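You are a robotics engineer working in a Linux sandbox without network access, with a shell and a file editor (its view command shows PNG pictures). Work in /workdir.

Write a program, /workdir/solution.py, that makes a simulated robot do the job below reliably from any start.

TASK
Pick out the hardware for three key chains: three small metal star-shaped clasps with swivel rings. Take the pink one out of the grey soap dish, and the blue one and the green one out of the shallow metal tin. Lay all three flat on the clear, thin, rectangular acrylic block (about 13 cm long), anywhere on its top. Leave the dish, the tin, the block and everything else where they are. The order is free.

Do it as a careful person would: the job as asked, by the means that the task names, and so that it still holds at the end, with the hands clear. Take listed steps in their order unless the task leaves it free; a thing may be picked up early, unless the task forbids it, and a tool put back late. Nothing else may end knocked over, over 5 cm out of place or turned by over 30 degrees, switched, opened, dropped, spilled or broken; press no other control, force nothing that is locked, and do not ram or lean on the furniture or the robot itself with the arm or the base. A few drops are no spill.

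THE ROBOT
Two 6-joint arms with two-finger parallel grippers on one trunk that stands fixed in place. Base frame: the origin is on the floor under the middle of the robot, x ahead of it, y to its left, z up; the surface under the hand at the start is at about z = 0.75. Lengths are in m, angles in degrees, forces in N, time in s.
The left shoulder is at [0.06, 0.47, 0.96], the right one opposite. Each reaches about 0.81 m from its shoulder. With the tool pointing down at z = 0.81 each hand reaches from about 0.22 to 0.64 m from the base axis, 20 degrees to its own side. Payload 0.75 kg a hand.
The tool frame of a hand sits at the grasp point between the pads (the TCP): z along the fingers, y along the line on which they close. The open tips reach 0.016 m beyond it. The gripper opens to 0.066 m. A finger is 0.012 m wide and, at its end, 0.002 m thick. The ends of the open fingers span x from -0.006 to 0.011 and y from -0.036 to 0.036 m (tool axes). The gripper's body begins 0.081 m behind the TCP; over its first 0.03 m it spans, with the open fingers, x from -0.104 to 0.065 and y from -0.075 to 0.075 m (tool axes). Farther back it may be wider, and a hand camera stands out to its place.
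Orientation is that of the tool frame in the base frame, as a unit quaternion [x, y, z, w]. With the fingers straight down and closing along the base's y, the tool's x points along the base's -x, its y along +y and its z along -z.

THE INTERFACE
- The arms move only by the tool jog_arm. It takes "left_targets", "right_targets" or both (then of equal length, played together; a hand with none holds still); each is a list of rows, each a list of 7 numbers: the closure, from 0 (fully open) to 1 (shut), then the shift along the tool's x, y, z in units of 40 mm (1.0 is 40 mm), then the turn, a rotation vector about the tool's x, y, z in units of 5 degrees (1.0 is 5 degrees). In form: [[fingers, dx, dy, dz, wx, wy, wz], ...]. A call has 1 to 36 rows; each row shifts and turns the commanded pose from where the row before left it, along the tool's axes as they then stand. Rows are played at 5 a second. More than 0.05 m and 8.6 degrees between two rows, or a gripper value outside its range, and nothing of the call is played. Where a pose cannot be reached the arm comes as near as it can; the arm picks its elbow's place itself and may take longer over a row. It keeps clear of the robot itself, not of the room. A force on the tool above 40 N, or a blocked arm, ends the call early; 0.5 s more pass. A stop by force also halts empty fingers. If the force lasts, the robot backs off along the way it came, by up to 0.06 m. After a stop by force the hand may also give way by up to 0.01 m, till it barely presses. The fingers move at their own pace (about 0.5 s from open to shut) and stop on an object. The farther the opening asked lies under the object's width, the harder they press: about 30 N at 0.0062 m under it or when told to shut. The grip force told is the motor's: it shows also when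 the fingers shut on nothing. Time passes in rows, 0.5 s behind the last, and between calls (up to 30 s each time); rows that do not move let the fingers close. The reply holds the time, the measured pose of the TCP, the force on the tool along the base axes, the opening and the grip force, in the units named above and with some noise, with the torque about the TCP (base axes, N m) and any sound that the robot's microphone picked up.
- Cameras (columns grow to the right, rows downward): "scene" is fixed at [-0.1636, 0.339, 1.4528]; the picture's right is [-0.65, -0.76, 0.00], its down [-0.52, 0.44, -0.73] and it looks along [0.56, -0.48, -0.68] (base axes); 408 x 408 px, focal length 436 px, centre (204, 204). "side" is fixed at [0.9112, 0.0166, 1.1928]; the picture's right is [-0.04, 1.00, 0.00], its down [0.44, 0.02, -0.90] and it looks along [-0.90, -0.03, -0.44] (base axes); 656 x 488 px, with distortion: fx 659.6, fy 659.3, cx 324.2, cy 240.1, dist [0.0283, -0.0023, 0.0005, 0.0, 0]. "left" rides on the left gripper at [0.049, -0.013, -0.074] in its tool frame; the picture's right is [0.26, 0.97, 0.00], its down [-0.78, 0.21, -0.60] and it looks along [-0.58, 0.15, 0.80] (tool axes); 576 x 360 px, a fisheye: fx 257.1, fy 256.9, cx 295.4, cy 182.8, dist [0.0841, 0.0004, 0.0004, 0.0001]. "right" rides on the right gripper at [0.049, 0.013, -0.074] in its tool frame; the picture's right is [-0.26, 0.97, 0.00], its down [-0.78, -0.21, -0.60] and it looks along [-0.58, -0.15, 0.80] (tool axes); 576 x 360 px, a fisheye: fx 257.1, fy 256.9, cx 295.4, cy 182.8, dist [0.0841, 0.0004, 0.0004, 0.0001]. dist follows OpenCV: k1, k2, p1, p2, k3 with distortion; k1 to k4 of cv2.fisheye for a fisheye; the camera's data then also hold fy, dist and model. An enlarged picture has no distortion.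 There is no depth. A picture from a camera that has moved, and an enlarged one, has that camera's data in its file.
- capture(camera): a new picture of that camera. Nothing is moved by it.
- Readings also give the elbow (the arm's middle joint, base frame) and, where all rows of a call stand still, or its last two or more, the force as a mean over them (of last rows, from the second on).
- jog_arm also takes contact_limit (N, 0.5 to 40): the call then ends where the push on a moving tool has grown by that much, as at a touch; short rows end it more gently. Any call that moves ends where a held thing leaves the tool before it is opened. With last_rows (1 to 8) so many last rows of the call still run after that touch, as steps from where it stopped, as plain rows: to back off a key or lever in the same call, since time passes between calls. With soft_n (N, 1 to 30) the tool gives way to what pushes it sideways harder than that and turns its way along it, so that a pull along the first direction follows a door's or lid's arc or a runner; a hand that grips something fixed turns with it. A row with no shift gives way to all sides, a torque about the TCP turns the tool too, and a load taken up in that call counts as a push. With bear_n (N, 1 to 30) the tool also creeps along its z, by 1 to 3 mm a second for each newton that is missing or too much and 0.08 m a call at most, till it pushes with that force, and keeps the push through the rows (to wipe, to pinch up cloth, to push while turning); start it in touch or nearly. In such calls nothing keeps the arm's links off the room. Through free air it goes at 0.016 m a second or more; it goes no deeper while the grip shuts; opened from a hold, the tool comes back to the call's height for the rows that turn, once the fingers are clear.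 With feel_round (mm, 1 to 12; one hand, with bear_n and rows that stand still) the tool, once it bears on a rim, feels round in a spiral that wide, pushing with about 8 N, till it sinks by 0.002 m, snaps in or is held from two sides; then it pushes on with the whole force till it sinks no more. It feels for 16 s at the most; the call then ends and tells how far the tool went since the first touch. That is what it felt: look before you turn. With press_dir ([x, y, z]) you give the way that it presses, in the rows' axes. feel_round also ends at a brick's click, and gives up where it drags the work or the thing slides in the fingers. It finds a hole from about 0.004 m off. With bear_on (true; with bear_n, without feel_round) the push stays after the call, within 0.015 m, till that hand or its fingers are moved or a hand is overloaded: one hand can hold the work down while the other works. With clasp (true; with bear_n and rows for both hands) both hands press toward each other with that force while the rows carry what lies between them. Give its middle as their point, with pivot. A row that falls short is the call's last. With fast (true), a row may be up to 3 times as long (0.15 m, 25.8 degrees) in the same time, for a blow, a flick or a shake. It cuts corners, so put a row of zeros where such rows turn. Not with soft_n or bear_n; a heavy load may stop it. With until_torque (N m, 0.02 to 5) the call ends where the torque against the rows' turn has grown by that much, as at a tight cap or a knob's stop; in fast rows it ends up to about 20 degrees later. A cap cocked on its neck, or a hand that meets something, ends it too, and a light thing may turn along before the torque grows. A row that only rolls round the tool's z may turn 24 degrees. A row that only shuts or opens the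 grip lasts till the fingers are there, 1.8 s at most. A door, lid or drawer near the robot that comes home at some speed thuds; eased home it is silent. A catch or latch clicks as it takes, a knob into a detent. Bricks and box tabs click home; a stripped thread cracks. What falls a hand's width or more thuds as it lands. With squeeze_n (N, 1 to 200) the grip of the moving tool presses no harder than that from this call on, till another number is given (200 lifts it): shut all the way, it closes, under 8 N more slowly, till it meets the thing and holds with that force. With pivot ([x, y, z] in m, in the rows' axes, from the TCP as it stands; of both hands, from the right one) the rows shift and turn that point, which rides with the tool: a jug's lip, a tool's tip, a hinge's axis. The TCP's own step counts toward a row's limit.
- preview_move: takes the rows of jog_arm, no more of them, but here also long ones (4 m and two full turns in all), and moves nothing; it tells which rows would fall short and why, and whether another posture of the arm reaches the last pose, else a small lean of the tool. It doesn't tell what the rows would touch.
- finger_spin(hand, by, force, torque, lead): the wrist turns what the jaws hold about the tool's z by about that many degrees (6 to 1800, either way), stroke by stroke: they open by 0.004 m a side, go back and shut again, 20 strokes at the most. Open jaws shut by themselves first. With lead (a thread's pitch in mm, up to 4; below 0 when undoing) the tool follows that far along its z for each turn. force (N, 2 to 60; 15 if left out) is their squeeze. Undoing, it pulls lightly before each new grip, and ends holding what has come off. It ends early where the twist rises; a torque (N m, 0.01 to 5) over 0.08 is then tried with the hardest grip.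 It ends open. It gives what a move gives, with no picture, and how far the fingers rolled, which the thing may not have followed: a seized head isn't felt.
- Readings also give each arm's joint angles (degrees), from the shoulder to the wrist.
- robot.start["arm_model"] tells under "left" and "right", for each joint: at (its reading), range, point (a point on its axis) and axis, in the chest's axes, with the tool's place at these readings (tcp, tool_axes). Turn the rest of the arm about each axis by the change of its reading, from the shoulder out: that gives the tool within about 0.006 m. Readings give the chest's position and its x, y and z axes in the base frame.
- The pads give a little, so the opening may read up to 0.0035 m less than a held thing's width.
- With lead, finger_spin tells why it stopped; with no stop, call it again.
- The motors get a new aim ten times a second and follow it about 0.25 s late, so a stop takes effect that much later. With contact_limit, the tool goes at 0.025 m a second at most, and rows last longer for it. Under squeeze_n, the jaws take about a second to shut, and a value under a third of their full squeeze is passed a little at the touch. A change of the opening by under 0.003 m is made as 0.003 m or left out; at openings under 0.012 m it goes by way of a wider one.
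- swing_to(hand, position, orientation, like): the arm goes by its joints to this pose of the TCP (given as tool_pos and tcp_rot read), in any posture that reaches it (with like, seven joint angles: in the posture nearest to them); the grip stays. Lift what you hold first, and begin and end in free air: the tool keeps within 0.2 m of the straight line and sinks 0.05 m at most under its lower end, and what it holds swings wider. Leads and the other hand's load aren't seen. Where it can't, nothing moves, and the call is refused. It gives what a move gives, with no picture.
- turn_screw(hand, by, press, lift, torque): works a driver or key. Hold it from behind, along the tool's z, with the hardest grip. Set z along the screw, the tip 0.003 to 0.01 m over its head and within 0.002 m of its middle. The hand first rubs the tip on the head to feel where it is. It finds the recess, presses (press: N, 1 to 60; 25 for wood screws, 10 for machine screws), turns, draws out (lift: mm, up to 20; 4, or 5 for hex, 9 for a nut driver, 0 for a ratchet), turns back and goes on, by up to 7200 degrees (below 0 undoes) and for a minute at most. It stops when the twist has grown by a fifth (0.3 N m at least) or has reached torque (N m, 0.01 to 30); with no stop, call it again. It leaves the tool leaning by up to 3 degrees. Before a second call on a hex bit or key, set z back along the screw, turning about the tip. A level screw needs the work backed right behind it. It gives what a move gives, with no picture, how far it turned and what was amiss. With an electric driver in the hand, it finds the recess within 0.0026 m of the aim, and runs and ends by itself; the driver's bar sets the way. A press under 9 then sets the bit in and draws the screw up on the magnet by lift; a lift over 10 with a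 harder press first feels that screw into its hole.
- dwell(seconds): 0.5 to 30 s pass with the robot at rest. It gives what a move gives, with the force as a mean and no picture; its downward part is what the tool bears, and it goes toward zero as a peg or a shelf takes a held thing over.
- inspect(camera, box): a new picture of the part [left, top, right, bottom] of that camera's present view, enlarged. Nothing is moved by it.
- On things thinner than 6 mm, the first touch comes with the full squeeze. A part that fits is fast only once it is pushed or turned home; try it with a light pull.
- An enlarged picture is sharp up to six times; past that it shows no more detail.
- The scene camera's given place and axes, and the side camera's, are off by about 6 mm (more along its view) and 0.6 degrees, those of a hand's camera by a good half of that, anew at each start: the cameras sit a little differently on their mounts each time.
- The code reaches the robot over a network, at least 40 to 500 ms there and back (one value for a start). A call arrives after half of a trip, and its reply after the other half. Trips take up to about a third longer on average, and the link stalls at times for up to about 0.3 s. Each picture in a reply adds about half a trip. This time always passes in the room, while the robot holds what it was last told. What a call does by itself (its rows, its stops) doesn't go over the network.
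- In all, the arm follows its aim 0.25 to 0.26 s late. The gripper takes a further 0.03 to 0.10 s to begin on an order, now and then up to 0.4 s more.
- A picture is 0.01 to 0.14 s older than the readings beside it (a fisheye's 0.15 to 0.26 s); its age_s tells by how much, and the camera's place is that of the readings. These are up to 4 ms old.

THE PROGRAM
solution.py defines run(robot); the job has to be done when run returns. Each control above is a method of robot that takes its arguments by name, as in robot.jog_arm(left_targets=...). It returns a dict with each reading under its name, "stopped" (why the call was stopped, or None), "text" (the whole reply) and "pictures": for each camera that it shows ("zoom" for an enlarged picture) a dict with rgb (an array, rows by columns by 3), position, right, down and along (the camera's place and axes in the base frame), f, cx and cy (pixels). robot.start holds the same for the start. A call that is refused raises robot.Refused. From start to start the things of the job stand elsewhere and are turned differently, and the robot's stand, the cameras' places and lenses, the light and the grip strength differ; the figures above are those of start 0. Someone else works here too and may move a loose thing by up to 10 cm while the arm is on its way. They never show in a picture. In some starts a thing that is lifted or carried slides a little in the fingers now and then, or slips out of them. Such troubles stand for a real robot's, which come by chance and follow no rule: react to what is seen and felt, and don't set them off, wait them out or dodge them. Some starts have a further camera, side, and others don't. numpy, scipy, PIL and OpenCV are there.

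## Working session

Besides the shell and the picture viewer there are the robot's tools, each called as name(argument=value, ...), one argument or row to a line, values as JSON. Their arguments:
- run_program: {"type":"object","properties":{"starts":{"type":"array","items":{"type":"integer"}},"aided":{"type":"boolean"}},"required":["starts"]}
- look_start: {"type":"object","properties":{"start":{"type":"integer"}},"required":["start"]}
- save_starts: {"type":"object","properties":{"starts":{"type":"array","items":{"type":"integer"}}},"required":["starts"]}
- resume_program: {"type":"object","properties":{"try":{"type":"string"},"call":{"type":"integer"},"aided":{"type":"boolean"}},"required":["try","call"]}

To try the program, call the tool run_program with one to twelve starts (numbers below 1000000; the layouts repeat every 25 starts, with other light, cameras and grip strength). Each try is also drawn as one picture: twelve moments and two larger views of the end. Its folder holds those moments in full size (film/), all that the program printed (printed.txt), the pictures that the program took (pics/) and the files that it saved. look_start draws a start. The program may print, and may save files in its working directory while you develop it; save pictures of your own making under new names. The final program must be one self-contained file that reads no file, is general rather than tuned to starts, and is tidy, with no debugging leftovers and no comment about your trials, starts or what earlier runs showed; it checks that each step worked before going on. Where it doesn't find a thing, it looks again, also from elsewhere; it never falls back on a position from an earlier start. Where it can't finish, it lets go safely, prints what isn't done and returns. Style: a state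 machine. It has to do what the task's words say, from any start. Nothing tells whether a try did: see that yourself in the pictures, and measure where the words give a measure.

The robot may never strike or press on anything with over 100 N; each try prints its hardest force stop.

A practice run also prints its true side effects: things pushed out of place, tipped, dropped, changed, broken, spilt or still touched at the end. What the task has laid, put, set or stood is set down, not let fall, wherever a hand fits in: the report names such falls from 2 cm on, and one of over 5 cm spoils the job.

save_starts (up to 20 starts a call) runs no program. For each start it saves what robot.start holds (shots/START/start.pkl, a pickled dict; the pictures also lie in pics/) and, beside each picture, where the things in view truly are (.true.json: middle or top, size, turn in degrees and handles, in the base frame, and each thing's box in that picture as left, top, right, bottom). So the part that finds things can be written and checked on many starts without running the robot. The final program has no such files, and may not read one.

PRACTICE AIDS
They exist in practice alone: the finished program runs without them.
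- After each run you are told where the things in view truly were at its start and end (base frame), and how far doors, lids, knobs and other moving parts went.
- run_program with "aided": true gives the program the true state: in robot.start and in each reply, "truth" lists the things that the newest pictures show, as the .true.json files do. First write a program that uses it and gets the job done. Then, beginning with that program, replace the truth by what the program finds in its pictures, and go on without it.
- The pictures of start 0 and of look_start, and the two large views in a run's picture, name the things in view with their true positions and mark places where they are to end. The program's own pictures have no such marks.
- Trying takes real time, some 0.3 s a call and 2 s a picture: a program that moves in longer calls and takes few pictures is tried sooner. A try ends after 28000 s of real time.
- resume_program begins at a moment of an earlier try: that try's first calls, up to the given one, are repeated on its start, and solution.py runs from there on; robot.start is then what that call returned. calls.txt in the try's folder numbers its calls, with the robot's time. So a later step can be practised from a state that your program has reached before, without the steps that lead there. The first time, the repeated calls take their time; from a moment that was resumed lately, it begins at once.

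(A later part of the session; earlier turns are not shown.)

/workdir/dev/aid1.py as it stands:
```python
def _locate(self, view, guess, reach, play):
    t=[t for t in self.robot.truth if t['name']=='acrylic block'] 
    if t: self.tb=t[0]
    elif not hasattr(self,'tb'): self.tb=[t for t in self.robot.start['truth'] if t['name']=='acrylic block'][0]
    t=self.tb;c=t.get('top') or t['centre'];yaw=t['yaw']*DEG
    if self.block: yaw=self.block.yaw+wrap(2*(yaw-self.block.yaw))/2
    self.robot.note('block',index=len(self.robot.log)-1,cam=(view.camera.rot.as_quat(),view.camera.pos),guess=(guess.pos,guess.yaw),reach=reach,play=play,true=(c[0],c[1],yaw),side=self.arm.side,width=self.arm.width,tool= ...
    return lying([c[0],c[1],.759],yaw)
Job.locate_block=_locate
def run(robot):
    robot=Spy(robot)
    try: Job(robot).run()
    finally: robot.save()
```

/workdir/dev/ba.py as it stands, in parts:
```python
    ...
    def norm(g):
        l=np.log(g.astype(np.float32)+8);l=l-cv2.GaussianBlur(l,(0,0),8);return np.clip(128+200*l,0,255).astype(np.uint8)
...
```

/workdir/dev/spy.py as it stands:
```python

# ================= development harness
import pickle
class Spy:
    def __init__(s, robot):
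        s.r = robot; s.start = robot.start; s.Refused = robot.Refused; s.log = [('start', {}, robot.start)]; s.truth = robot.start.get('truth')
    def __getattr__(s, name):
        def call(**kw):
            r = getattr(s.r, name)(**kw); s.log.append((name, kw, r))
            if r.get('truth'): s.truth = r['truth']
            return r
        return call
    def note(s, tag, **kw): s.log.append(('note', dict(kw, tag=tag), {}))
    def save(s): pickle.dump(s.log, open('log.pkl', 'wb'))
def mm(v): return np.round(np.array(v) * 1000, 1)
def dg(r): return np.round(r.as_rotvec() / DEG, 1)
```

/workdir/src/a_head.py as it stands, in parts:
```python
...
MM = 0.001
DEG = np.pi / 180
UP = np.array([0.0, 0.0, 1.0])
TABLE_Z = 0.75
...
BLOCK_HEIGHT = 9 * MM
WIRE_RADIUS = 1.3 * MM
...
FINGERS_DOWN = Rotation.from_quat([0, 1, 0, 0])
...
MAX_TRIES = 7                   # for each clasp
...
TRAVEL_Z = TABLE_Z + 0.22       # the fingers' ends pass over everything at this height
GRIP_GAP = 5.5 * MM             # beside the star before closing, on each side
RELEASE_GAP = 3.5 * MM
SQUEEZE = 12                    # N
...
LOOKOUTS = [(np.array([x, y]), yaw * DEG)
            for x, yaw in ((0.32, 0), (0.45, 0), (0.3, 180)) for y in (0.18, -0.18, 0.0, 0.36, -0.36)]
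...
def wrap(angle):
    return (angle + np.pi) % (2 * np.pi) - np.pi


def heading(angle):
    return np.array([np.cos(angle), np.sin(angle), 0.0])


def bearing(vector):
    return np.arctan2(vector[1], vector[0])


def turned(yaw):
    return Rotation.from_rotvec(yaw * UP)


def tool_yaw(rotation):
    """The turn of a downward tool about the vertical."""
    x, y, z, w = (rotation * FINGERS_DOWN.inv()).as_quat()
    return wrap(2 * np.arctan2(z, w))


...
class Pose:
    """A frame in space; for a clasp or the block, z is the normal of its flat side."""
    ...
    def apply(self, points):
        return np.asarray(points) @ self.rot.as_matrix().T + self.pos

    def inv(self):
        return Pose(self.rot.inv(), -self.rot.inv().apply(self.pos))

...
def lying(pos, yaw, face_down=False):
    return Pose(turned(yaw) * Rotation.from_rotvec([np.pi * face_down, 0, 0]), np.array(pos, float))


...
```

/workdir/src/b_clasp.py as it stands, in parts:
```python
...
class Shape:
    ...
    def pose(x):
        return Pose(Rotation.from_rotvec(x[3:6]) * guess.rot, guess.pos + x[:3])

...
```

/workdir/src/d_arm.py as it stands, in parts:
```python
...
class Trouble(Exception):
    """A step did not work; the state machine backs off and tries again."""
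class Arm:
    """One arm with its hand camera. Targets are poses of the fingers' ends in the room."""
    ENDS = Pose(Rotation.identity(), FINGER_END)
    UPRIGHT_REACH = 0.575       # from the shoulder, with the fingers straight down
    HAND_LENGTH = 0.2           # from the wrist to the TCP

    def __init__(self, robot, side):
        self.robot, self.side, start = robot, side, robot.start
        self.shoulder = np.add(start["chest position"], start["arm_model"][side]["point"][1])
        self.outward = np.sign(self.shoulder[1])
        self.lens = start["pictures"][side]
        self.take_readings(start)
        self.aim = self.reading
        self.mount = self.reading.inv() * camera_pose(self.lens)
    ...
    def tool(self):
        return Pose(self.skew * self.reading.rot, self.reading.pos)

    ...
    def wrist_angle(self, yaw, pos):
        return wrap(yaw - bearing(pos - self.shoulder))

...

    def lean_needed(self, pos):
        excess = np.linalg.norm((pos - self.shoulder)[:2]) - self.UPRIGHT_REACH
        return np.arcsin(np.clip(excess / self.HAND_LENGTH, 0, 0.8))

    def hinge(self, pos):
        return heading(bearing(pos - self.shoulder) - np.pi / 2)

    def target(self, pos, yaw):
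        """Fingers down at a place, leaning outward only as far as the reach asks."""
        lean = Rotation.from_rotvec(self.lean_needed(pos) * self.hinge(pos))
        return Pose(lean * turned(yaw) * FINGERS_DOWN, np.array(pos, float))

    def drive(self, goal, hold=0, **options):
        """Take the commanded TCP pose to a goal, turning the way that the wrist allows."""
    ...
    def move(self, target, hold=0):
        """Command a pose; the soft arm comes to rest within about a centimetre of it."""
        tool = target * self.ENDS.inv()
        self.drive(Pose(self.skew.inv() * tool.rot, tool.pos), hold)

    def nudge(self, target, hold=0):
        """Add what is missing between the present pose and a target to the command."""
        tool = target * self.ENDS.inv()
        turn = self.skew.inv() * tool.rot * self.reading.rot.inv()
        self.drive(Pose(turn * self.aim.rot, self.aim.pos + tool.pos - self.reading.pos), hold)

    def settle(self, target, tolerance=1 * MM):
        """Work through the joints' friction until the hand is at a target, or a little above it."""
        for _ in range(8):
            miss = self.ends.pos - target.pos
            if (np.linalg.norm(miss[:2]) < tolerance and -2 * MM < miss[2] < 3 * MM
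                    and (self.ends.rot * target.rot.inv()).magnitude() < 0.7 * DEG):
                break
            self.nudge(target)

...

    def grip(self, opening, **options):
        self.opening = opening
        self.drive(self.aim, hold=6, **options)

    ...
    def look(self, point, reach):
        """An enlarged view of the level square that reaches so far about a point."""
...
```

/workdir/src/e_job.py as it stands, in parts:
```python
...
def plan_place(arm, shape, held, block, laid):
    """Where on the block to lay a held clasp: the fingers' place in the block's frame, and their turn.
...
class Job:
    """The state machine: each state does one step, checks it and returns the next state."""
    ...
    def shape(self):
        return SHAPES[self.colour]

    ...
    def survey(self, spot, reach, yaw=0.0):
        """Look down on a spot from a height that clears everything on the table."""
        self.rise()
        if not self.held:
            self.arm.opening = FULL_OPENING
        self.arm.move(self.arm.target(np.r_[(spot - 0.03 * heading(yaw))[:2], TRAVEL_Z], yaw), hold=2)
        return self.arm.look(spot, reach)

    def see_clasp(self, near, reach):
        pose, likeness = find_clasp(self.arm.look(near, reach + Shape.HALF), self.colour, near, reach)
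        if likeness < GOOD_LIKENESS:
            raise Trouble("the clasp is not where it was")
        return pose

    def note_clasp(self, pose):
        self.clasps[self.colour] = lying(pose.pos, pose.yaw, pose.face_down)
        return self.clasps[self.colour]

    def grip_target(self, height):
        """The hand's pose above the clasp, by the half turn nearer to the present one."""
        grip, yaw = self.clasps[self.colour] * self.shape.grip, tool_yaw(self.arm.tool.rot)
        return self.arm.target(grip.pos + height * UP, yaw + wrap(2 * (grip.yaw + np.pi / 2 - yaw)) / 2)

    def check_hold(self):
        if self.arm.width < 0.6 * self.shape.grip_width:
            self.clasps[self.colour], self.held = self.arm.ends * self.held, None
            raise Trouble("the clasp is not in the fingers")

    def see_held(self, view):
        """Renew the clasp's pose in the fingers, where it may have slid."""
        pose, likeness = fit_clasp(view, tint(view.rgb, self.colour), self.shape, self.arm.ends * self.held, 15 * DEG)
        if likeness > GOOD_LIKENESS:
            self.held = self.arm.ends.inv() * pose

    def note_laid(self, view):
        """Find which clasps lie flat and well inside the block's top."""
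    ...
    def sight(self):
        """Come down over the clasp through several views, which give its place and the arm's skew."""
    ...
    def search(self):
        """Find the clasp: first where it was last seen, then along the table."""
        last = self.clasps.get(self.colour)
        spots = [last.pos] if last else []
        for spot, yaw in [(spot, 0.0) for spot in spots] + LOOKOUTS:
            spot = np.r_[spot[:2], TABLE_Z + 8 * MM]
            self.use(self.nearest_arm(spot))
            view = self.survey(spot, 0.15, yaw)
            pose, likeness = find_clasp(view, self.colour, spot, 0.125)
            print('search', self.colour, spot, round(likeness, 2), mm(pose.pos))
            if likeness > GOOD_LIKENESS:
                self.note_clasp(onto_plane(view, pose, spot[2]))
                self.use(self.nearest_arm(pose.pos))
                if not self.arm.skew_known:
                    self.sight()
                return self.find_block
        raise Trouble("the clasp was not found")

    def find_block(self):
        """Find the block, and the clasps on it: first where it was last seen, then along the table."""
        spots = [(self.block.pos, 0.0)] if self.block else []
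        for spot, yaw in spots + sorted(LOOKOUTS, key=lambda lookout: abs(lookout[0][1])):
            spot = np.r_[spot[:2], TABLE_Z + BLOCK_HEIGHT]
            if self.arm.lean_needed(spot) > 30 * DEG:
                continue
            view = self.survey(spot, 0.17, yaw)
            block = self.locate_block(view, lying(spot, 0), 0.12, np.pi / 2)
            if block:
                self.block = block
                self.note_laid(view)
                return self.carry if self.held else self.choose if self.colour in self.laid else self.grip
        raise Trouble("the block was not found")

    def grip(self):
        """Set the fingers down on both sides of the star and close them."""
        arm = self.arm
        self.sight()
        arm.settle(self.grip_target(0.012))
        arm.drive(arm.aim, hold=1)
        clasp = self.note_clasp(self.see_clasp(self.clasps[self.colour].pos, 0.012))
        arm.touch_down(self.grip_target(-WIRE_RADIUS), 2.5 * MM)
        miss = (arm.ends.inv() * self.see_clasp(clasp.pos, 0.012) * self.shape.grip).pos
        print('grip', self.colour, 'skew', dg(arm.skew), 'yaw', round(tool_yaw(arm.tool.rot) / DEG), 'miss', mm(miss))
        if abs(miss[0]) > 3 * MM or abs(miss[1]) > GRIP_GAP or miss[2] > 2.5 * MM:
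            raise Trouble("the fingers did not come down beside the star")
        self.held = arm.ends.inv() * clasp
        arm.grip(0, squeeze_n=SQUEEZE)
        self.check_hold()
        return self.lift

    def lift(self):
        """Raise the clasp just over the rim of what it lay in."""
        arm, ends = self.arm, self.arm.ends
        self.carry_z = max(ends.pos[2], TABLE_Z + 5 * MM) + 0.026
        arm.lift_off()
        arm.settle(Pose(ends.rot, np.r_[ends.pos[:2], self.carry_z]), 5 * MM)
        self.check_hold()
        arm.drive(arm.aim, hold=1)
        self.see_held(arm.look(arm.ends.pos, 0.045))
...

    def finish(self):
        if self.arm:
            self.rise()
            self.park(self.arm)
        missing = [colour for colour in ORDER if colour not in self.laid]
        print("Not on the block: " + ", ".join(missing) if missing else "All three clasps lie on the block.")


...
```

View /workdir/dev/a.png

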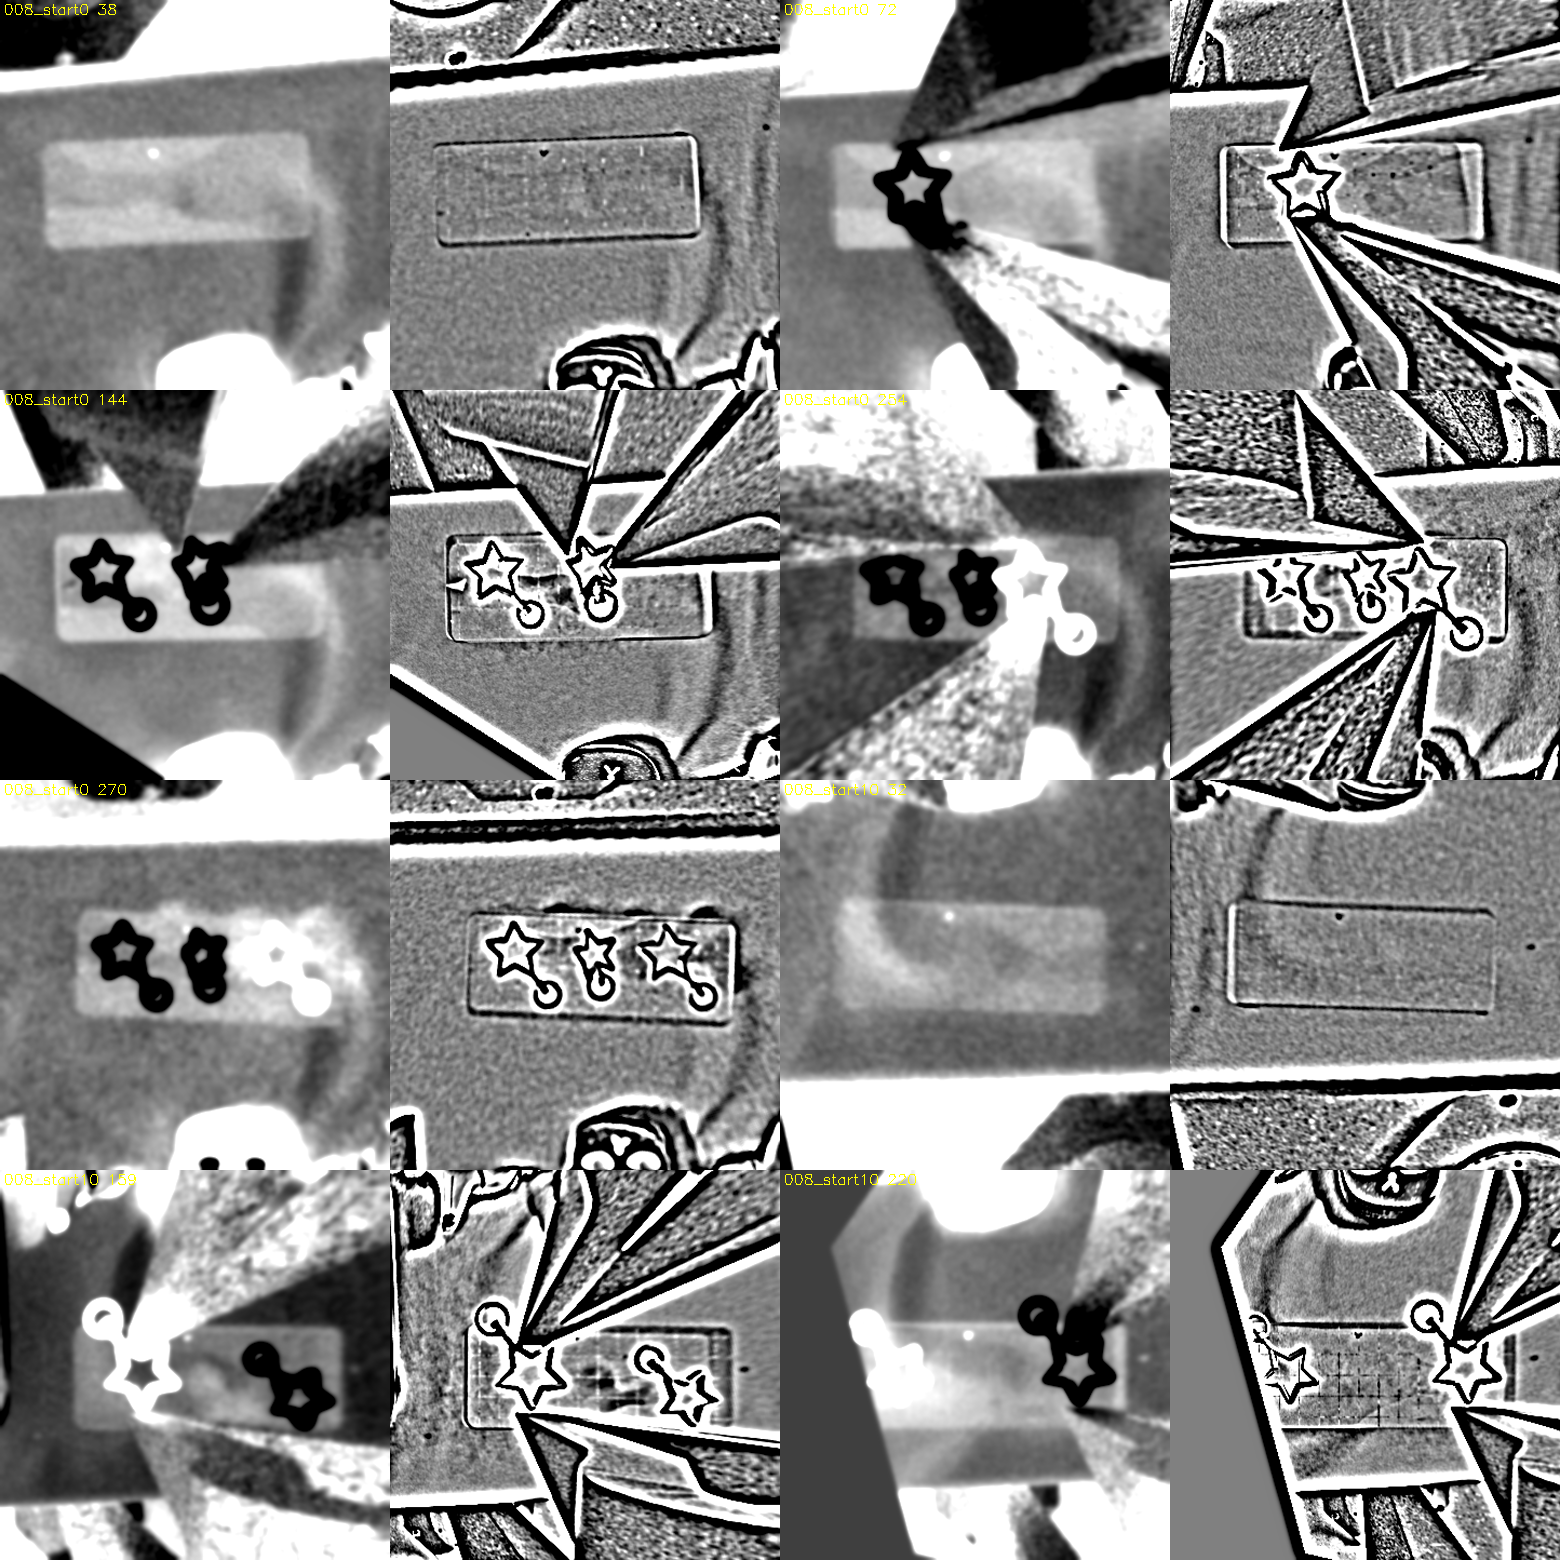

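```bash
cd /workdir; python3 - <<'E'
s=open('src/d_arm.py').read()
s=s.replace('''    UPRIGHT_REACH = 0.575       # from the shoulder, with the fingers straight down
    HAND_LENGTH = 0.2           # from the wrist to the TCP
''','''    WRIST_REACH = 0.578         # from the shoulder, with some bend left in the elbow
    HAND_LENGTH = 0.216         # from the wrist to the fingers' ends
''')
a=s.index("    def lean_needed("); b=s.index("    def hinge(")
s=s[:a]+'''    def lean_needed(self, pos):
        """How far the hand must lean for the wrist to stay in reach of the shoulder."""
        back = self.shoulder - pos
        span = np.linalg.norm(back)
        cosine = (span ** 2 + self.HAND_LENGTH ** 2 - self.WRIST_REACH ** 2) / (2 * span * self.HAND_LENGTH)
        return max(np.arccos(back[2] / span) - np.arccos(np.clip(cosine, -1, 1)), 0.0)

'''+s[b:]
a=s.index("    def settle("); b=s.index("    def grip(")
s=s[:a]+'''    def settle(self, target, tolerance):
        """Work through the joints' friction until the hand is at a target; the height may be a little off."""
        for _ in range(8):
            miss = self.ends.pos - target.pos
            level = abs(miss[2]) < 3.5 * MM
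            if (level and np.linalg.norm(miss[:2]) < tolerance
                    and (self.ends.rot * target.rot.inv()).magnitude() < 0.8 * DEG):
                break
            self.nudge(Pose(target.rot, target.pos + level * miss[2] * UP))
        self.drive(self.aim, hold=1)

    def swing(self, angle):
        """Raise the hand by the shoulder joint alone, which does not drag the fingers along a surface."""
        turn = Rotation.from_rotvec(angle * self.hinge(self.aim.pos))
        self.drive(Pose(turn, self.shoulder - turn.apply(self.shoulder)) * self.aim)

    def touch_down(self, target, beyond):
        """Sink to a target, and so far beyond it at most. Tells whether the hand came to rest on something."""
        free_lag, stalled = -np.inf, False
        for _ in range(30):
            height = self.ends.pos[2]
            if height < target.pos[2] - beyond:
                break
            step = np.clip((height - target.pos[2]) / 2, 1.5 * MM, 5 * MM)
            if stalled:
                self.swing(-step / np.linalg.norm((self.aim.pos - self.shoulder)[:2]))
            else:
                self.nudge(Pose(target.rot, np.r_[target.pos[:2], height - step]))
            lag = self.reading.pos[2] - self.aim.pos[2]
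            if height - self.ends.pos[2] > 0.55 * step:
                free_lag, stalled = max(lag, free_lag), False
            elif free_lag > -np.inf:
                if stalled and lag > free_lag + 2 * MM:
                    return True
                stalled = True
        return False

    def lift_off(self):
        self.swing(3.5 * DEG)

'''+s[b:]
open('src/d_arm.py','w').write(s)

s=open('src/e_job.py').read()
s=s.replace('''        self.arm.move(self.arm.target(np.r_[(spot - 0.03 * heading(yaw))[:2], TRAVEL_Z], yaw), hold=2)
''','''        pos = np.r_[(spot - 0.02 * heading(yaw))[:2], TRAVEL_Z]
        outward = pos - self.arm.shoulder
        pos -= np.clip(np.linalg.norm(outward) - 0.52, 0, 0.06) * heading(bearing(outward))
        self.arm.move(self.arm.target(pos, yaw), hold=2)
''')
a=s.index("    def find_block("); 
s=s[:a]+'''    def find_block(self):
        self.survey_block()
        if self.held:
            return self.carry
        return self.choose if self.colour in self.laid else self.grip

    def survey_block(self):
        """Find the block, and the clasps on it: first where it was last seen, then along the table."""
        spots = [(self.block.pos, 0.0)] if self.block else []
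        for spot, yaw in spots + sorted(LOOKOUTS, key=lambda lookout: abs(lookout[0][1])):
            spot = np.r_[spot[:2], TABLE_Z + BLOCK_HEIGHT]
            if self.arm.lean_needed(spot) > 30 * DEG:
                continue
            block = self.locate_block(self.survey(spot, 0.17, yaw), lying(spot, 0), 0.12, np.pi / 2)
            if block:
                view = self.arm.look(block.pos, 0.085)
                self.block = self.locate_block(view, block, 0.01, 5 * DEG) or block
                self.note_laid(view)
                return
        raise Trouble("the block was not found")

    def grip(self):
        """Set the fingers down on both sides of the star and close them."""
        arm = self.arm
        self.sight()
        arm.settle(self.grip_target(0.013), 1.5 * MM)
        clasp = self.note_clasp(self.see_clasp(self.clasps[self.colour].pos, 0.012))
        n = len(self.robot.log)
        met = arm.touch_down(self.grip_target(-WIRE_RADIUS), 1.5 * MM)
        f = self.robot.log[-1][2][arm.side + '_wrist_force'][2]; n = len(self.robot.log) - n
        clasp = self.see_clasp(clasp.pos, 0.012)
        miss = (arm.ends.inv() * clasp * self.shape.grip).pos
        print('grip', self.colour, 'skew', dg(arm.skew), 'yaw', round(tool_yaw(arm.tool.rot) / DEG), 'miss', mm(miss), met, n, f)
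        if abs(miss[0]) > 3 * MM or abs(miss[1]) > GRIP_GAP or miss[2] > 2.5 * MM:
            raise Trouble("the fingers did not come down beside the star")
        self.held, self.origin = arm.ends.inv() * clasp, arm.ends
        arm.grip(0, squeeze_n=SQUEEZE)
        self.check_hold()
        return self.lift

    def lift(self):
        """Raise the clasp just over the rim of what it lay in."""
        arm, ends = self.arm, self.arm.ends
        self.carry_z = max(ends.pos[2], TABLE_Z + 5 * MM) + 0.026
        arm.lift_off()
        arm.settle(Pose(ends.rot, np.r_[ends.pos[:2], self.carry_z]), 8 * MM)
        self.check_hold()
        self.see_held(arm.look(arm.ends.pos, 0.045))
        print('held', arm.width, mm((self.held * self.shape.grip).pos), np.round(self.held.rot.apply(UP)[:2] / DEG), round(wrap(2*(self.held * self.shape.grip).yaw+np.pi)/2/DEG))
        return self.carry

    def carry(self):
        """Carry the clasp low to a free place over the block, and look at both from there."""
        arm = self.arm
        spot, turn = plan_place(arm, self.shape, self.held, self.block, self.laid)
        goal, yaw = np.r_[self.block.apply(spot)[:2], self.carry_z], self.block.yaw + turn
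        begin = arm.ends.pos
        wrists = arm.wrist_angle(tool_yaw(arm.tool.rot), begin), arm.wrist_angle(yaw, goal)
        if begin[2] > self.carry_z + 0.03:
            arm.move(arm.target(np.r_[goal[:2], begin[2]], yaw))
            arm.move(arm.target(goal + 0.01 * UP, yaw))
        else:
            for share in np.linspace(0, 1, int(np.linalg.norm(goal - begin) / 0.05) + 2)[1:]:
                pos = np.r_[(begin + share * (goal - begin))[:2], self.carry_z]
                arm.nudge(arm.target(pos, bearing(pos - arm.shoulder) + wrists[0] + share * (wrists[1] - wrists[0])))
                self.check_hold()
        for _ in range(3):
            self.place = arm.target(self.block.apply(spot), self.block.yaw + turn)
            arm.settle(Pose(self.place.rot, self.place.pos + 0.02 * UP), 3 * MM)
            self.check_hold()
            view = arm.look((self.block.pos + arm.ends.pos) / 2, 0.075)
            block = self.locate_block(view, self.block, 0.02, 10 * DEG)
            if not block:
                return self.find_block
            shift, self.block = np.linalg.norm(block.apply(spot) - self.place.pos), block
            before = self.held
            self.see_held(view)
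            spot = spot + (turned(turn) * FINGERS_DOWN).apply(before.pos - self.held.pos) * [1, 1, 0]
            self.place = arm.target(self.block.apply(spot), self.block.yaw + turn)
            print('place', mm(spot), round(turn / DEG), 'yaw', round(wrap(yaw) / DEG), 'lean', round(arm.lean_needed(goal) / DEG), 'shift', mm(shift))
            if shift < 6 * MM:
                return self.lay
        return self.find_block

    def lay(self):
        """Set the clasp down, let go and leave it."""
        if not self.arm.touch_down(self.place, 0.01):
            raise Trouble("there was nothing to lay the clasp on")
        self.check_hold()
        self.let_go()
        return self.check

    def check(self):
        self.survey_block()
        return self.choose

    def let_go(self):
        arm = self.arm
        self.clasps[self.colour], self.held = arm.ends * self.held, None
        arm.grip(arm.width + 2 * RELEASE_GAP)
        ends = arm.ends
        arm.lift_off()
        arm.nudge(Pose(ends.rot, ends.pos + 0.03 * UP))

    def back_off(self):
        """After trouble, get clear of the table and start over with what is left to do."""
        if self.held and self.arm.width < 0.6 * self.shape.grip_width:
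            self.clasps[self.colour], self.held = self.arm.ends * self.held, None
        if self.arm.ends.pos[2] < TABLE_Z + 0.02:
            self.arm.lift_off()
        if self.held:
            self.tries[self.colour] += 1
            return self.find_block if self.tries[self.colour] < MAX_TRIES else None
        return self.choose

'''+s[s.index("    def finish("):]
s=s.replace('''            print('search', self.colour, spot, round(likeness, 2), mm(pose.pos))
''','''            if likeness < .85 and likeness > .5: print('search', self.colour, spot, round(likeness, 2), mm(pose.pos))
''')
open('src/e_job.py','w').write(s)
s=open('dev/aid1.py').read()
s=s.replace("    return lying([c[0],c[1],.759],yaw)\n","    return lying([c[0],c[1],.759],yaw)\n_nl=Job.note_laid\ndef _note_laid(self,view):\n    old=dict(self.laid);_nl(self,view)\n    for c in self.clasps:\n        p=self.block.inv()*self.clasps[c]\n        if c not in self.laid and np.linalg.norm(p.pos)<.07: self.laid[c]=p\nJob.note_laid=_note_laid\n")
open('dev/aid1.py','w').write(s)
E
cat src/a_head.py src/b_clasp.py src/d_arm.py src/e_job.py dev/spy.py dev/aid1.py > solution.py; python3 -c "import solution"
```

```text
(no output)
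```

run_program(
  starts=[2,5,8,28,36],
  aided=true,
)

```text
start 2: the program ran to its end; ended at 247 s after 209 calls; force stops 0; side effects: none; picture: runs/009_start2/film.png
truly, at the start (base frame, m): star key clasp middle [0.338, -0.219, 0.761], turned -95.0 degrees; acrylic block top [0.295, -0.004, 0.759], turned 11.0 degrees; star key clasp middle [0.371, 0.146, 0.756], turned -90.0 degrees; star key clasp middle [0.37, 0.196, 0.756], turned -90.0 degrees; green swivel ring middle [0.383, 0.173, 0.756], turned to 0.0 degrees (shut 0.0, open 360.0); blue swivel ring middle [0.377, 0.158, 0.756], turned to -0.0 degrees (shut 0.0, open 360.0); small baking tin middle [0.37, 0.17, 0.757], turned -90.0 degrees; thick paintbrush middle [0.481, -0.033, 0.845], turned 124.0 degrees; bottle cap middle [0.562, 0.096, 0.841], turned -43.0 degrees; paper cup middle [0.552, 0.168, 0.806], turned -90.0 degrees; medium paintbrush middle [0.487, -0.017, 0.832], turned 127.0 degrees; thin paintbrush middle [0.485, -0.006, 0.826], turned 154.0 degrees; paper rinse cup middle [0.469, -0.008, 0.806], turned -90.0 degrees; crumpled tissue middle [0.493, 0.061, 0.757]; paint bottle middle [0.562, 0.096, 0.796], turned -43.0 degrees; bear key charm middle [0.396, -0.067, 0.754], turned -90.0 degrees
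truly, at the end (base frame, m): star key clasp middle [0.241, -0.015, 0.764], turned 9.0 degrees; acrylic block top [0.296, -0.007, 0.759], turned 11.0 degrees; star key clasp middle [0.293, -0.013, 0.761], turned -101.0 degrees; star key clasp middle [0.247, -0.016, 0.761], turned -70.0 degrees; unpainted bear middle [0.321, 0.41, 0.754], turned -75.0 degrees; unpainted bear middle [0.301, 0.48, 0.754], turned -110.0 degrees; unpainted heart middle [0.384, 0.45, 0.754], turned -80.0 degrees; soap dish middle [0.342, -0.219, 0.762], turned 0.0 degrees; unpainted heart middle [0.399, 0.516, 0.754], turned -125.0 degrees; acrylic clay roller middle [0.36, 0.593, 0.762], turned -87.0 degrees; silicone clay shaper middle [0.51, 0.455, 0.753], turned 7.0 degrees; small baking tin middle [0.367, 0.168, 0.757], turned -90.0 degrees; varnish brush middle [0.54, 0.41, 0.754], turned -10.0 degrees; clay cat charm middle [0.41, -0.14, 0.757], turned -90.0 degrees; ink pad lid middle [0.568, -0.39, 0.763], turned to -0.0 degrees (shut 0.0, open 170.0); ink pad middle [0.57, -0.39, 0.755], turned -82.0 degrees
truly, parts that move: green swivel ring turns from 0 (shut) to 360 (open) degrees: 0 at the start, -0.1 to 0 on the way, -0.1 at the end; blue swivel ring turns from 0 (shut) to 360 (open) degrees: -0 at the start, -0 to -0 on the way, -0 at the end; case snap tab turns from 0 (shut) to 25 (open) degrees: -0 at the start, -0 to -0 on the way, -0 at the end; yellow swivel ring turns from -100 (shut) to 100 (open) degrees: -0 at the start, -0 to -0 on the way, -0 at the end; pink swivel ring turns from 0 (shut) to 360 (open) degrees: 2.8 at the start, 2.8 to 3 on the way, 2.8 at the end; pink clasp gate turns from 0 (shut) to 28 (open) degrees: -0 at the start, -0 to -0 on the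 way, -0 at the end; green clasp gate turns from 0 (shut) to 28 (open) degrees: -0 at the start, -0 to -0 on the way, -0 at the end; blue clasp gate turns from 0 (shut) to 28 (open) degrees: -0 at the start, -0 to 2.9 on the way, -0 at the end
fingers left [ 5.6 -2.4 -0.2] 0.73883533 0.0
fingers right [ 1.7 -0.6 -3.5] 0.869189 -0.0
search, green clasp: the clasp is not where it was
grip green skew [-0.3 -2.6 -3. ] yaw 101 miss [ 0.2  1.2 -0.3] True 6 11.1
held 0.0254 [ 0.1  0.2 -0.5] [3. 1.] -1
place [-46.1   6.    0. ] 72 yaw 83 lean 0 shift 0.0
grip blue skew [-0.8 -1.9 -2.4] yaw -106 miss [ 0.1 -0.7 -0.5] True 6 8.7
held 0.0194 [ 0.6  0.1 -0.4] [ 3. -0.] 5
place [-3.9  2.1  0. ] 232 yaw -116 lean 0 shift 0.0
grip pink skew [ 2.8 -0.4 -6. ] yaw -119 miss [ 2.6  0.  -1.8] True 7 14.7
grip, pink clasp: the right arm was stopped: stopped in row 3 (right hand): the held thing left the tool; the commanded pose is now the measured one
place [-42.  -8.   0.] 352 yaw 4 lean 0 shift 0.0
All three clasps lie on the block.

start 5: the program ran to its end; ended at 271 s after 206 calls; force stops 0; side effects: none; picture: runs/009_start5/film.png
truly, at the start (base frame, m): star key clasp middle [0.288, -0.169, 0.761], turned -95.0 degrees; acrylic block top [0.238, -0.034, 0.759], turned 92.0 degrees; star key clasp middle [0.321, 0.196, 0.756], turned -90.0 degrees; star key clasp middle [0.32, 0.246, 0.756], turned -90.0 degrees; bottle cap middle [0.512, 0.146, 0.841], turned -43.0 degrees; paper cup middle [0.502, 0.218, 0.806], turned -90.0 degrees; green swivel ring middle [0.333, 0.223, 0.756], turned to 0.0 degrees (shut 0.0, open 360.0); green clasp gate middle [0.313, 0.237, 0.756], turned to -0.0 degrees (shut 0.0, open 28.0); blue swivel ring middle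 [0.327, 0.208, 0.756], turned to -0.0 degrees (shut 0.0, open 360.0); small baking tin middle [0.32, 0.22, 0.757], turned -90.0 degrees; blue clasp gate middle [0.315, 0.201, 0.756], turned to -0.0 degrees (shut 0.0, open 28.0); paint bottle middle [0.512, 0.146, 0.796], turned -43.0 degrees; thick paintbrush middle [0.431, 0.017, 0.845], turned 124.0 degrees; thin paintbrush middle [0.435, 0.044, 0.826], turned 154.0 degrees; jewellery pliers middle [0.471, 0.124, 0.754], turned -90.0 degrees; crumpled tissue middle [0.443, 0.111, 0.757]
truly, at the end (base frame, m): star key clasp middle [0.236, -0.075, 0.761], turned 12.0 degrees; acrylic block top [0.242, -0.041, 0.759], turned 92.0 degrees; star key clasp middle [0.233, -0.033, 0.761], turned -125.0 degrees; star key clasp middle [0.228, -0.005, 0.761], turned -31.0 degrees; unpainted bear middle [0.271, 0.46, 0.754], turned -75.0 degrees; unpainted heart middle [0.334, 0.5, 0.754], turned -80.0 degrees; unpainted bear middle [0.251, 0.53, 0.754], turned -110.0 degrees; small baking tin middle [0.324, 0.216, 0.757], turned -91.0 degrees; unpainted heart middle [0.349, 0.566, 0.754], turned -125.0 degrees; soap dish middle [0.289, -0.169, 0.762], turned 0.0 degrees; ink pad lid middle [0.518, -0.34, 0.763], turned to -0.0 degrees (shut 0.0, open 170.0); silicone clay shaper middle [0.46, 0.505, 0.753], turned 7.0 degrees; varnish brush middle [0.49, 0.46, 0.754], turned -10.0 degrees; ink pad middle [0.52, -0.34, 0.755], turned -82.0 degrees; paper cup middle [0.502, 0.218, 0.806], turned -90.0 degrees; kraft backing card middle [0.5, -0.49, 0.75], turned -85.0 degrees
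truly, parts that move: green swivel ring turns from 0 (shut) to 360 (open) degrees: 0 at the start, -1 to 0 on the way, -1 at the end; green clasp gate turns from 0 (shut) to 28 (open) degrees: -0 at the start, -0 to -0 on the way, -0 at the end; blue swivel ring turns from 0 (shut) to 360 (open) degrees: -0 at the start, -0.1 to -0 on the way, -0.1 at the end; blue clasp gate turns from 0 (shut) to 28 (open) degrees: -0 at the start, -0 to 3.1 on the way, -0 at the end; pink swivel ring turns from 0 (shut) to 360 (open) degrees: 2.8 at the start, 2.8 to 2.8 on the way, 2.8 at the end; ink pad lid turns from 0 (shut) to 170 (open) degrees: -0 at the start, -0 to -0 on the way, -0 at the end; pliers handle turns from 0 (shut) to 34 (open) degrees: -0 at the start, -0 to -0 on the way, -0 at the end; case snap tab turns from 0 (shut) to 25 (open) degrees: -0 at the start, -0 to -0 on the way, -0 at the end
fingers left [-2.3  3.9  2.3] 0.80628777 0.0
fingers right [ 2.4 -3.6 -1.2] 0.81292576 0.3490658503988659
grip green skew [-1.8 -0.7 -6.5] yaw -115 miss [-1.7  1.1 -2.5] True 7 12.9
held 0.0176 [-1.7  1.1 -2.5] [1. 2.] 1
place [46.  8.  0.] 176 yaw -92 lean 0 shift 0.0
grip blue skew [-2.1 -0.9 -6.6] yaw -107 miss [-1.5  1.3 -0.7] True 6 5.1
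held 0.0194 [-1.6  0.2 -0. ] [ 4. -0.] -1
place [2.3 5.7 0. ] 136 yaw -132 lean 0 shift 0.0
grip pink skew [ 1.3 -0.6 -1.1] yaw 62 miss [ 1.8 -0.5 -1.4] True 7 13.4
held 0.0266 [ 2.4  0.5 -1. ] [2. 2.] 3
place [-44.3   8.    0. ] 80 yaw 172 lean 0 shift 0.0
All three clasps lie on the block.

start 8: the program ran to its end; ended at 259 s after 217 calls; force stops 0; side effects: none; picture: runs/009_start8/film.png
truly, at the start (base frame, m): star key clasp middle [0.388, -0.269, 0.761], turned -95.0 degrees; acrylic block top [0.359, -0.029, 0.759], turned -5.0 degrees; star key clasp middle [0.421, 0.096, 0.756], turned -90.0 degrees; star key clasp middle [0.42, 0.146, 0.756], turned -90.0 degrees; pink clasp gate middle [0.38, -0.276, 0.762], turned to -0.0 degrees (shut 0.0, open 28.0); pink swivel ring middle [0.398, -0.292, 0.761], turned to 2.8 degrees (shut 0.0, open 360.0); soap dish middle [0.39, -0.27, 0.762], turned 0.0 degrees; thick paintbrush middle [0.531, -0.083, 0.845], turned 124.0 degrees; green clasp gate middle [0.413, 0.137, 0.756], turned to -0.0 degrees (shut 0.0, open 28.0); clay cat charm middle [0.46, -0.19, 0.757], turned -90.0 degrees; small baking tin middle [0.42, 0.12, 0.757], turned -90.0 degrees; blue swivel ring middle [0.427, 0.108, 0.756], turned to -0.0 degrees (shut 0.0, open 360.0); green swivel ring middle [0.433, 0.123, 0.756], turned to 0.0 degrees (shut 0.0, open 360.0); yellow swivel ring middle [0.455, -0.167, 0.752], turned to -0.0 degrees (shut -100.0, open 100.0); medium paintbrush middle [0.537, -0.068, 0.832], turned 127.0 degrees; bear key charm middle [0.446, -0.117, 0.754], turned -90.0 degrees
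truly, at the end (base frame, m): star key clasp middle [0.327, -0.006, 0.763], turned 160.0 degrees; acrylic block top [0.359, -0.027, 0.759], turned -5.0 degrees; star key clasp middle [0.359, -0.031, 0.761], turned -101.0 degrees; star key clasp middle [0.323, -0.019, 0.761], turned -166.0 degrees; unpainted bear middle [0.371, 0.36, 0.754], turned -75.0 degrees; unpainted bear middle [0.351, 0.43, 0.754], turned -110.0 degrees; soap dish middle [0.388, -0.269, 0.762], turned 0.0 degrees; unpainted heart middle [0.434, 0.4, 0.754], turned -80.0 degrees; unpainted heart middle [0.449, 0.465, 0.754], turned -125.0 degrees; acrylic clay roller middle [0.41, 0.543, 0.762], turned -87.0 degrees; clay cat charm middle [0.46, -0.19, 0.757], turned -90.0 degrees; silicone clay shaper middle [0.56, 0.405, 0.753], turned 7.0 degrees; yellow swivel ring middle [0.455, -0.167, 0.752], turned to -0.0 degrees (shut -100.0, open 100.0); varnish brush middle [0.59, 0.36, 0.754], turned -10.0 degrees; soft clay lump middle [0.405, 0.66, 0.767]; small baking tin middle [0.433, 0.113, 0.757], turned -90.0 degrees
truly, parts that move: pink clasp gate turns from 0 (shut) to 28 (open) degrees: -0 at the start, -0 to -0 on the way, -0 at the end; pink swivel ring turns from 0 (shut) to 360 (open) degrees: 2.8 at the start, 2.3 to 2.9 on the way, 2.3 at the end; green clasp gate turns from 0 (shut) to 28 (open) degrees: -0 at the start, -0 to -0 on the way, -0 at the end; blue swivel ring turns from 0 (shut) to 360 (open) degrees: -0 at the start, -0 to -0 on the way, 0 at the end; green swivel ring turns from 0 (shut) to 360 (open) degrees: 0 at the start, -0.4 to 0 on the way, -0.4 at the end; yellow swivel ring turns from -100 (shut) to 100 (open) degrees: -0 at the start, -0 to -0 on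 the way, -0 at the end; charm clasp turns from 0 (shut) to 360 (open) degrees: 0 at the start, 0 to 0 on the way, 0 at the end; blue clasp gate turns from 0 (shut) to 28 (open) degrees: -0 at the start, -0 to 2.9 on the way, -0 at the end
fingers left [-1.6  0.2  2.8] 0.8493831 0.0
fingers right [ 3.7 -0.9 -3.4] 0.6816158 -1.0471975511965976
grip green skew [-1.7  0.   2.7] yaw -114 miss [ 1.2 -2.4 -2.1] True 8 10.7
held 0.0253 [ 1.6 -0.3 -3.5] [2. 3.] 2
place [-36.   8.   0.] 176 yaw 171 lean 0 shift 0.0
grip blue skew [-1.6 -0.1  2.4] yaw -107 miss [-0.5  0.4 -0.8] True 6 9.3
held 0.0195 [-0.6  0.3 -0. ] [4. 0.] 3
place [ 0.1 -0.   0. ] 248 yaw -118 lean 1 shift 0.0
grip pink skew [-0.3 -0.9 -2. ] yaw -119 miss [-2.5 -1.2 -1.2] True 7 7.9
held 0.0262 [-2.2 -0.6 -2.6] [4. 1.] 0
place [-34.2 -10.4   0. ] 64 yaw 59 lean 0 shift 0.0
All three clasps lie on the block.

start 28: the program ran to its end; ended at 339 s after 242 calls; force stops 0; side effects: none; picture: runs/009_start28/film.png
truly, at the start (base frame, m): star key clasp middle [0.338, -0.219, 0.761], turned -95.0 degrees; acrylic block top [0.29, -0.023, 0.759], turned 56.0 degrees; star key clasp middle [0.371, 0.146, 0.756], turned -90.0 degrees; star key clasp middle [0.37, 0.196, 0.756], turned -90.0 degrees; thick paintbrush middle [0.481, -0.033, 0.845], turned 124.0 degrees; medium paintbrush middle [0.487, -0.017, 0.832], turned 127.0 degrees; green clasp gate middle [0.363, 0.187, 0.756], turned to -0.0 degrees (shut 0.0, open 28.0); green swivel ring middle [0.383, 0.173, 0.756], turned to 0.0 degrees (shut 0.0, open 360.0); blue swivel ring middle [0.377, 0.158, 0.756], turned to -0.0 degrees (shut 0.0, open 360.0); small baking tin middle [0.37, 0.17, 0.757], turned -90.0 degrees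; clay cat charm middle [0.41, -0.14, 0.757], turned -90.0 degrees; thin paintbrush middle [0.485, -0.006, 0.826], turned 154.0 degrees; yellow swivel ring middle [0.405, -0.117, 0.752], turned to -0.0 degrees (shut -100.0, open 100.0); bear key charm middle [0.396, -0.067, 0.754], turned -90.0 degrees; pink clasp gate middle [0.331, -0.226, 0.762], turned to -0.0 degrees (shut 0.0, open 28.0); soap dish middle [0.34, -0.22, 0.762], turned 0.0 degrees
truly, at the end (base frame, m): star key clasp middle [0.26, -0.057, 0.761], turned -16.0 degrees; acrylic block top [0.291, -0.018, 0.759], turned 57.0 degrees; star key clasp middle [0.285, -0.018, 0.761], turned -129.0 degrees; star key clasp middle [0.311, 0.022, 0.761], turned -103.0 degrees; unpainted bear middle [0.321, 0.41, 0.754], turned -75.0 degrees; unpainted bear middle [0.301, 0.48, 0.754], turned -110.0 degrees; unpainted heart middle [0.384, 0.45, 0.754], turned -80.0 degrees; soap dish middle [0.341, -0.218, 0.762], turned -2.0 degrees; unpainted heart middle [0.399, 0.516, 0.754], turned -125.0 degrees; acrylic clay roller middle [0.36, 0.593, 0.762], turned -87.0 degrees; silicone clay shaper middle [0.51, 0.455, 0.753], turned 7.0 degrees; small baking tin middle [0.374, 0.167, 0.757], turned -90.0 degrees; varnish brush middle [0.54, 0.41, 0.754], turned -10.0 degrees; clay cat charm middle [0.41, -0.14, 0.757], turned -90.0 degrees; ink pad lid middle [0.568, -0.39, 0.763], turned to -0.0 degrees (shut 0.0, open 170.0); charm clasp middle [0.407, -0.137, 0.752], turned to 0.0 degrees (shut 0.0, open 360.0)
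truly, parts that move: green clasp gate turns from 0 (shut) to 28 (open) degrees: -0 at the start, -0 to -0 on the way, -0 at the end; green swivel ring turns from 0 (shut) to 360 (open) degrees: 0 at the start, 0 to 0 on the way, 0 at the end; blue swivel ring turns from 0 (shut) to 360 (open) degrees: -0 at the start, -0 to -0 on the way, -0 at the end; yellow swivel ring turns from -100 (shut) to 100 (open) degrees: -0 at the start, -0 to -0 on the way, -0 at the end; pink clasp gate turns from 0 (shut) to 28 (open) degrees: -0 at the start, -0 to -0 on the way, -0 at the end; yellow clasp gate turns from 0 (shut) to 28 (open) degrees: -0 at the start, -0 to -0 on the way, -0 at the end; pink swivel ring turns from 0 (shut) to 360 (open) degrees: 2.8 at the start, 2.8 to 3.7 on the way, 3.7 at the end; blue clasp gate turns from 0 (shut) to 28 (open) degrees: -0 at the start, -0 to 3 on the way, -0 at the end
fingers left [ 5.5  1.7 -6.7] 0.82646805 0.0
fingers right [2.1 0.5 1.6] 1.0051835 -0.3490658503988659
grip, green clasp: the clasp is not where it was
grip, green clasp: the clasp is not where it was
grip green skew [1.7 0.8 0.9] yaw 66 miss [ 0.4 -0.4 -1.2] True 7 15.3
held 0.0253 [ 0.9  0.2 -1.7] [-0. -2.] -4
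place [43.9  7.9  0. ] 352 yaw 48 lean 0 shift 0.0
grip blue skew [1.3 0.1 1.1] yaw -106 miss [-1.6  1.  -0.6] True 7 10.2
held 0.0192 [-1.3  0.1 -0.6] [3. 0.] -1
place [-4.1  7.7  0. ] 152 yaw -151 lean 0 shift 0.0
grip pink skew [ 5.   3.8 -8.6] yaw -120 miss [ 0.6  0.3 -2.1] True 7 14.1
held 0.0252 [ 2.6 -0.1 -3.5] [1. 4.] 4
place [-46.   4.   0.] 264 yaw -39 lean 0 shift 0.0
All three clasps lie on the block.

start 36: the program ran to its end; ended at 264 s after 227 calls; force stops 0; side effects: none; picture: runs/009_start36/film.png
truly, at the start (base frame, m): star key clasp middle [0.338, -0.219, 0.761], turned -95.0 degrees; acrylic block top [0.298, -0.029, 0.759], turned -164.0 degrees; star key clasp middle [0.371, 0.146, 0.756], turned -90.0 degrees; star key clasp middle [0.37, 0.196, 0.756], turned -90.0 degrees; thick paintbrush middle [0.481, -0.033, 0.845], turned 124.0 degrees; medium paintbrush middle [0.487, -0.018, 0.832], turned 127.0 degrees; thin paintbrush middle [0.485, -0.007, 0.826], turned 154.0 degrees; case snap tab middle [0.52, -0.052, 0.817], turned to -0.0 degrees (shut 0.0, open 25.0); clay cat charm middle [0.41, -0.14, 0.757], turned -90.0 degrees; yellow swivel ring middle [0.405, -0.117, 0.752], turned to -0.0 degrees (shut -100.0, open 100.0); paper rinse cup middle [0.469, -0.009, 0.806], turned -90.0 degrees; bear key charm middle [0.396, -0.067, 0.754], turned -90.0 degrees; case lid middle [0.533, -0.076, 0.786], turned to 136.2 degrees (shut 0.0, open 136.0); glue tube middle [0.475, -0.066, 0.756], turned -90.0 degrees; soap dish middle [0.34, -0.22, 0.762], turned 0.0 degrees; pink clasp gate middle [0.33, -0.226, 0.762], turned to -0.0 degrees (shut 0.0, open 28.0)
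truly, at the end (base frame, m): star key clasp middle [0.269, -0.04, 0.764], turned -68.0 degrees; acrylic block top [0.307, -0.032, 0.759], turned -164.0 degrees; star key clasp middle [0.304, -0.034, 0.761], turned -86.0 degrees; star key clasp middle [0.261, -0.035, 0.761], turned -68.0 degrees; unpainted bear middle [0.321, 0.41, 0.754], turned -75.0 degrees; unpainted bear middle [0.301, 0.48, 0.754], turned -110.0 degrees; unpainted heart middle [0.384, 0.45, 0.754], turned -80.0 degrees; soap dish middle [0.34, -0.219, 0.762], turned -1.0 degrees; unpainted heart middle [0.399, 0.515, 0.754], turned -125.0 degrees; acrylic clay roller middle [0.36, 0.593, 0.762], turned -87.0 degrees; silicone clay shaper middle [0.51, 0.455, 0.753], turned 7.0 degrees; small baking tin middle [0.369, 0.169, 0.757], turned -90.0 degrees; varnish brush middle [0.54, 0.41, 0.754], turned -10.0 degrees; clay cat charm middle [0.41, -0.14, 0.757], turned -90.0 degrees; ink pad lid middle [0.568, -0.39, 0.763], turned to -0.0 degrees (shut 0.0, open 170.0); charm clasp middle [0.407, -0.137, 0.752], turned to 0.0 degrees (shut 0.0, open 360.0)
truly, parts that move: case snap tab turns from 0 (shut) to 25 (open) degrees: -0 at the start, -0 to -0 on the way, -0 at the end; yellow swivel ring turns from -100 (shut) to 100 (open) degrees: -0 at the start, -0 to -0 on the way, -0 at the end; case lid turns from 0 (shut) to 136 (open) degrees: 136.2 at the start, 136.2 to 136.2 on the way, 136.2 at the end; pink clasp gate turns from 0 (shut) to 28 (open) degrees: -0 at the start, -0 to -0 on the way, -0 at the end; pink swivel ring turns from 0 (shut) to 360 (open) degrees: 2.8 at the start, 2.8 to 2.8 on the way, 2.8 at the end; green clasp gate turns from 0 (shut) to 28 (open) degrees: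 -0 at the start, -0 to -0 on the way, -0 at the end; green swivel ring turns from 0 (shut) to 360 (open) degrees: 0 at the start, -6.9 to 0 on the way, -6.5 at the end; blue clasp gate turns from 0 (shut) to 28 (open) degrees: -0 at the start, -0 to 3 on the way, -0 at the end
fingers left [ 0.6 -0.  -0.7] 0.83765894 0.0
fingers right [ 3.8  2.1 -7.3] 0.73782176 -0.0
grip green skew [-1.5 -1.   4.4] yaw -115 miss [-1.2 -1.6 -2.6] True 7 11.6
held 0.0262 [-1.1 -0.9 -3.2] [3. 2.] 1
place [42.1 -7.7  0. ] 72 yaw -92 lean 0 shift 0.0
grip blue skew [-1.5 -0.9  4.3] yaw -106 miss [-0.1 -1.6 -1.2] True 7 12.0
held 0.0195 [-0.4  0.1 -0.6] [4. 0.] 2
place [ 2.  -0.1  0. ] 64 yaw -100 lean 0 shift 0.0
grip pink skew [ 2.3  3.1 -3.9] yaw -119 miss [-4.5  0.2 -1.6] True 7 10.5
grip, pink clasp: the fingers did not come down beside the star
grip pink skew [ 2.   3.2 -4.4] yaw -120 miss [-0.2 -0.4 -1.7] True 7 12.8
held 0.0253 [ 1.2 -0.1 -3.4] [2. 2.] 1
place [42.1 -6.   0. ] 72 yaw -92 lean 0 shift 0.0
All three clasps lie on the block.
```

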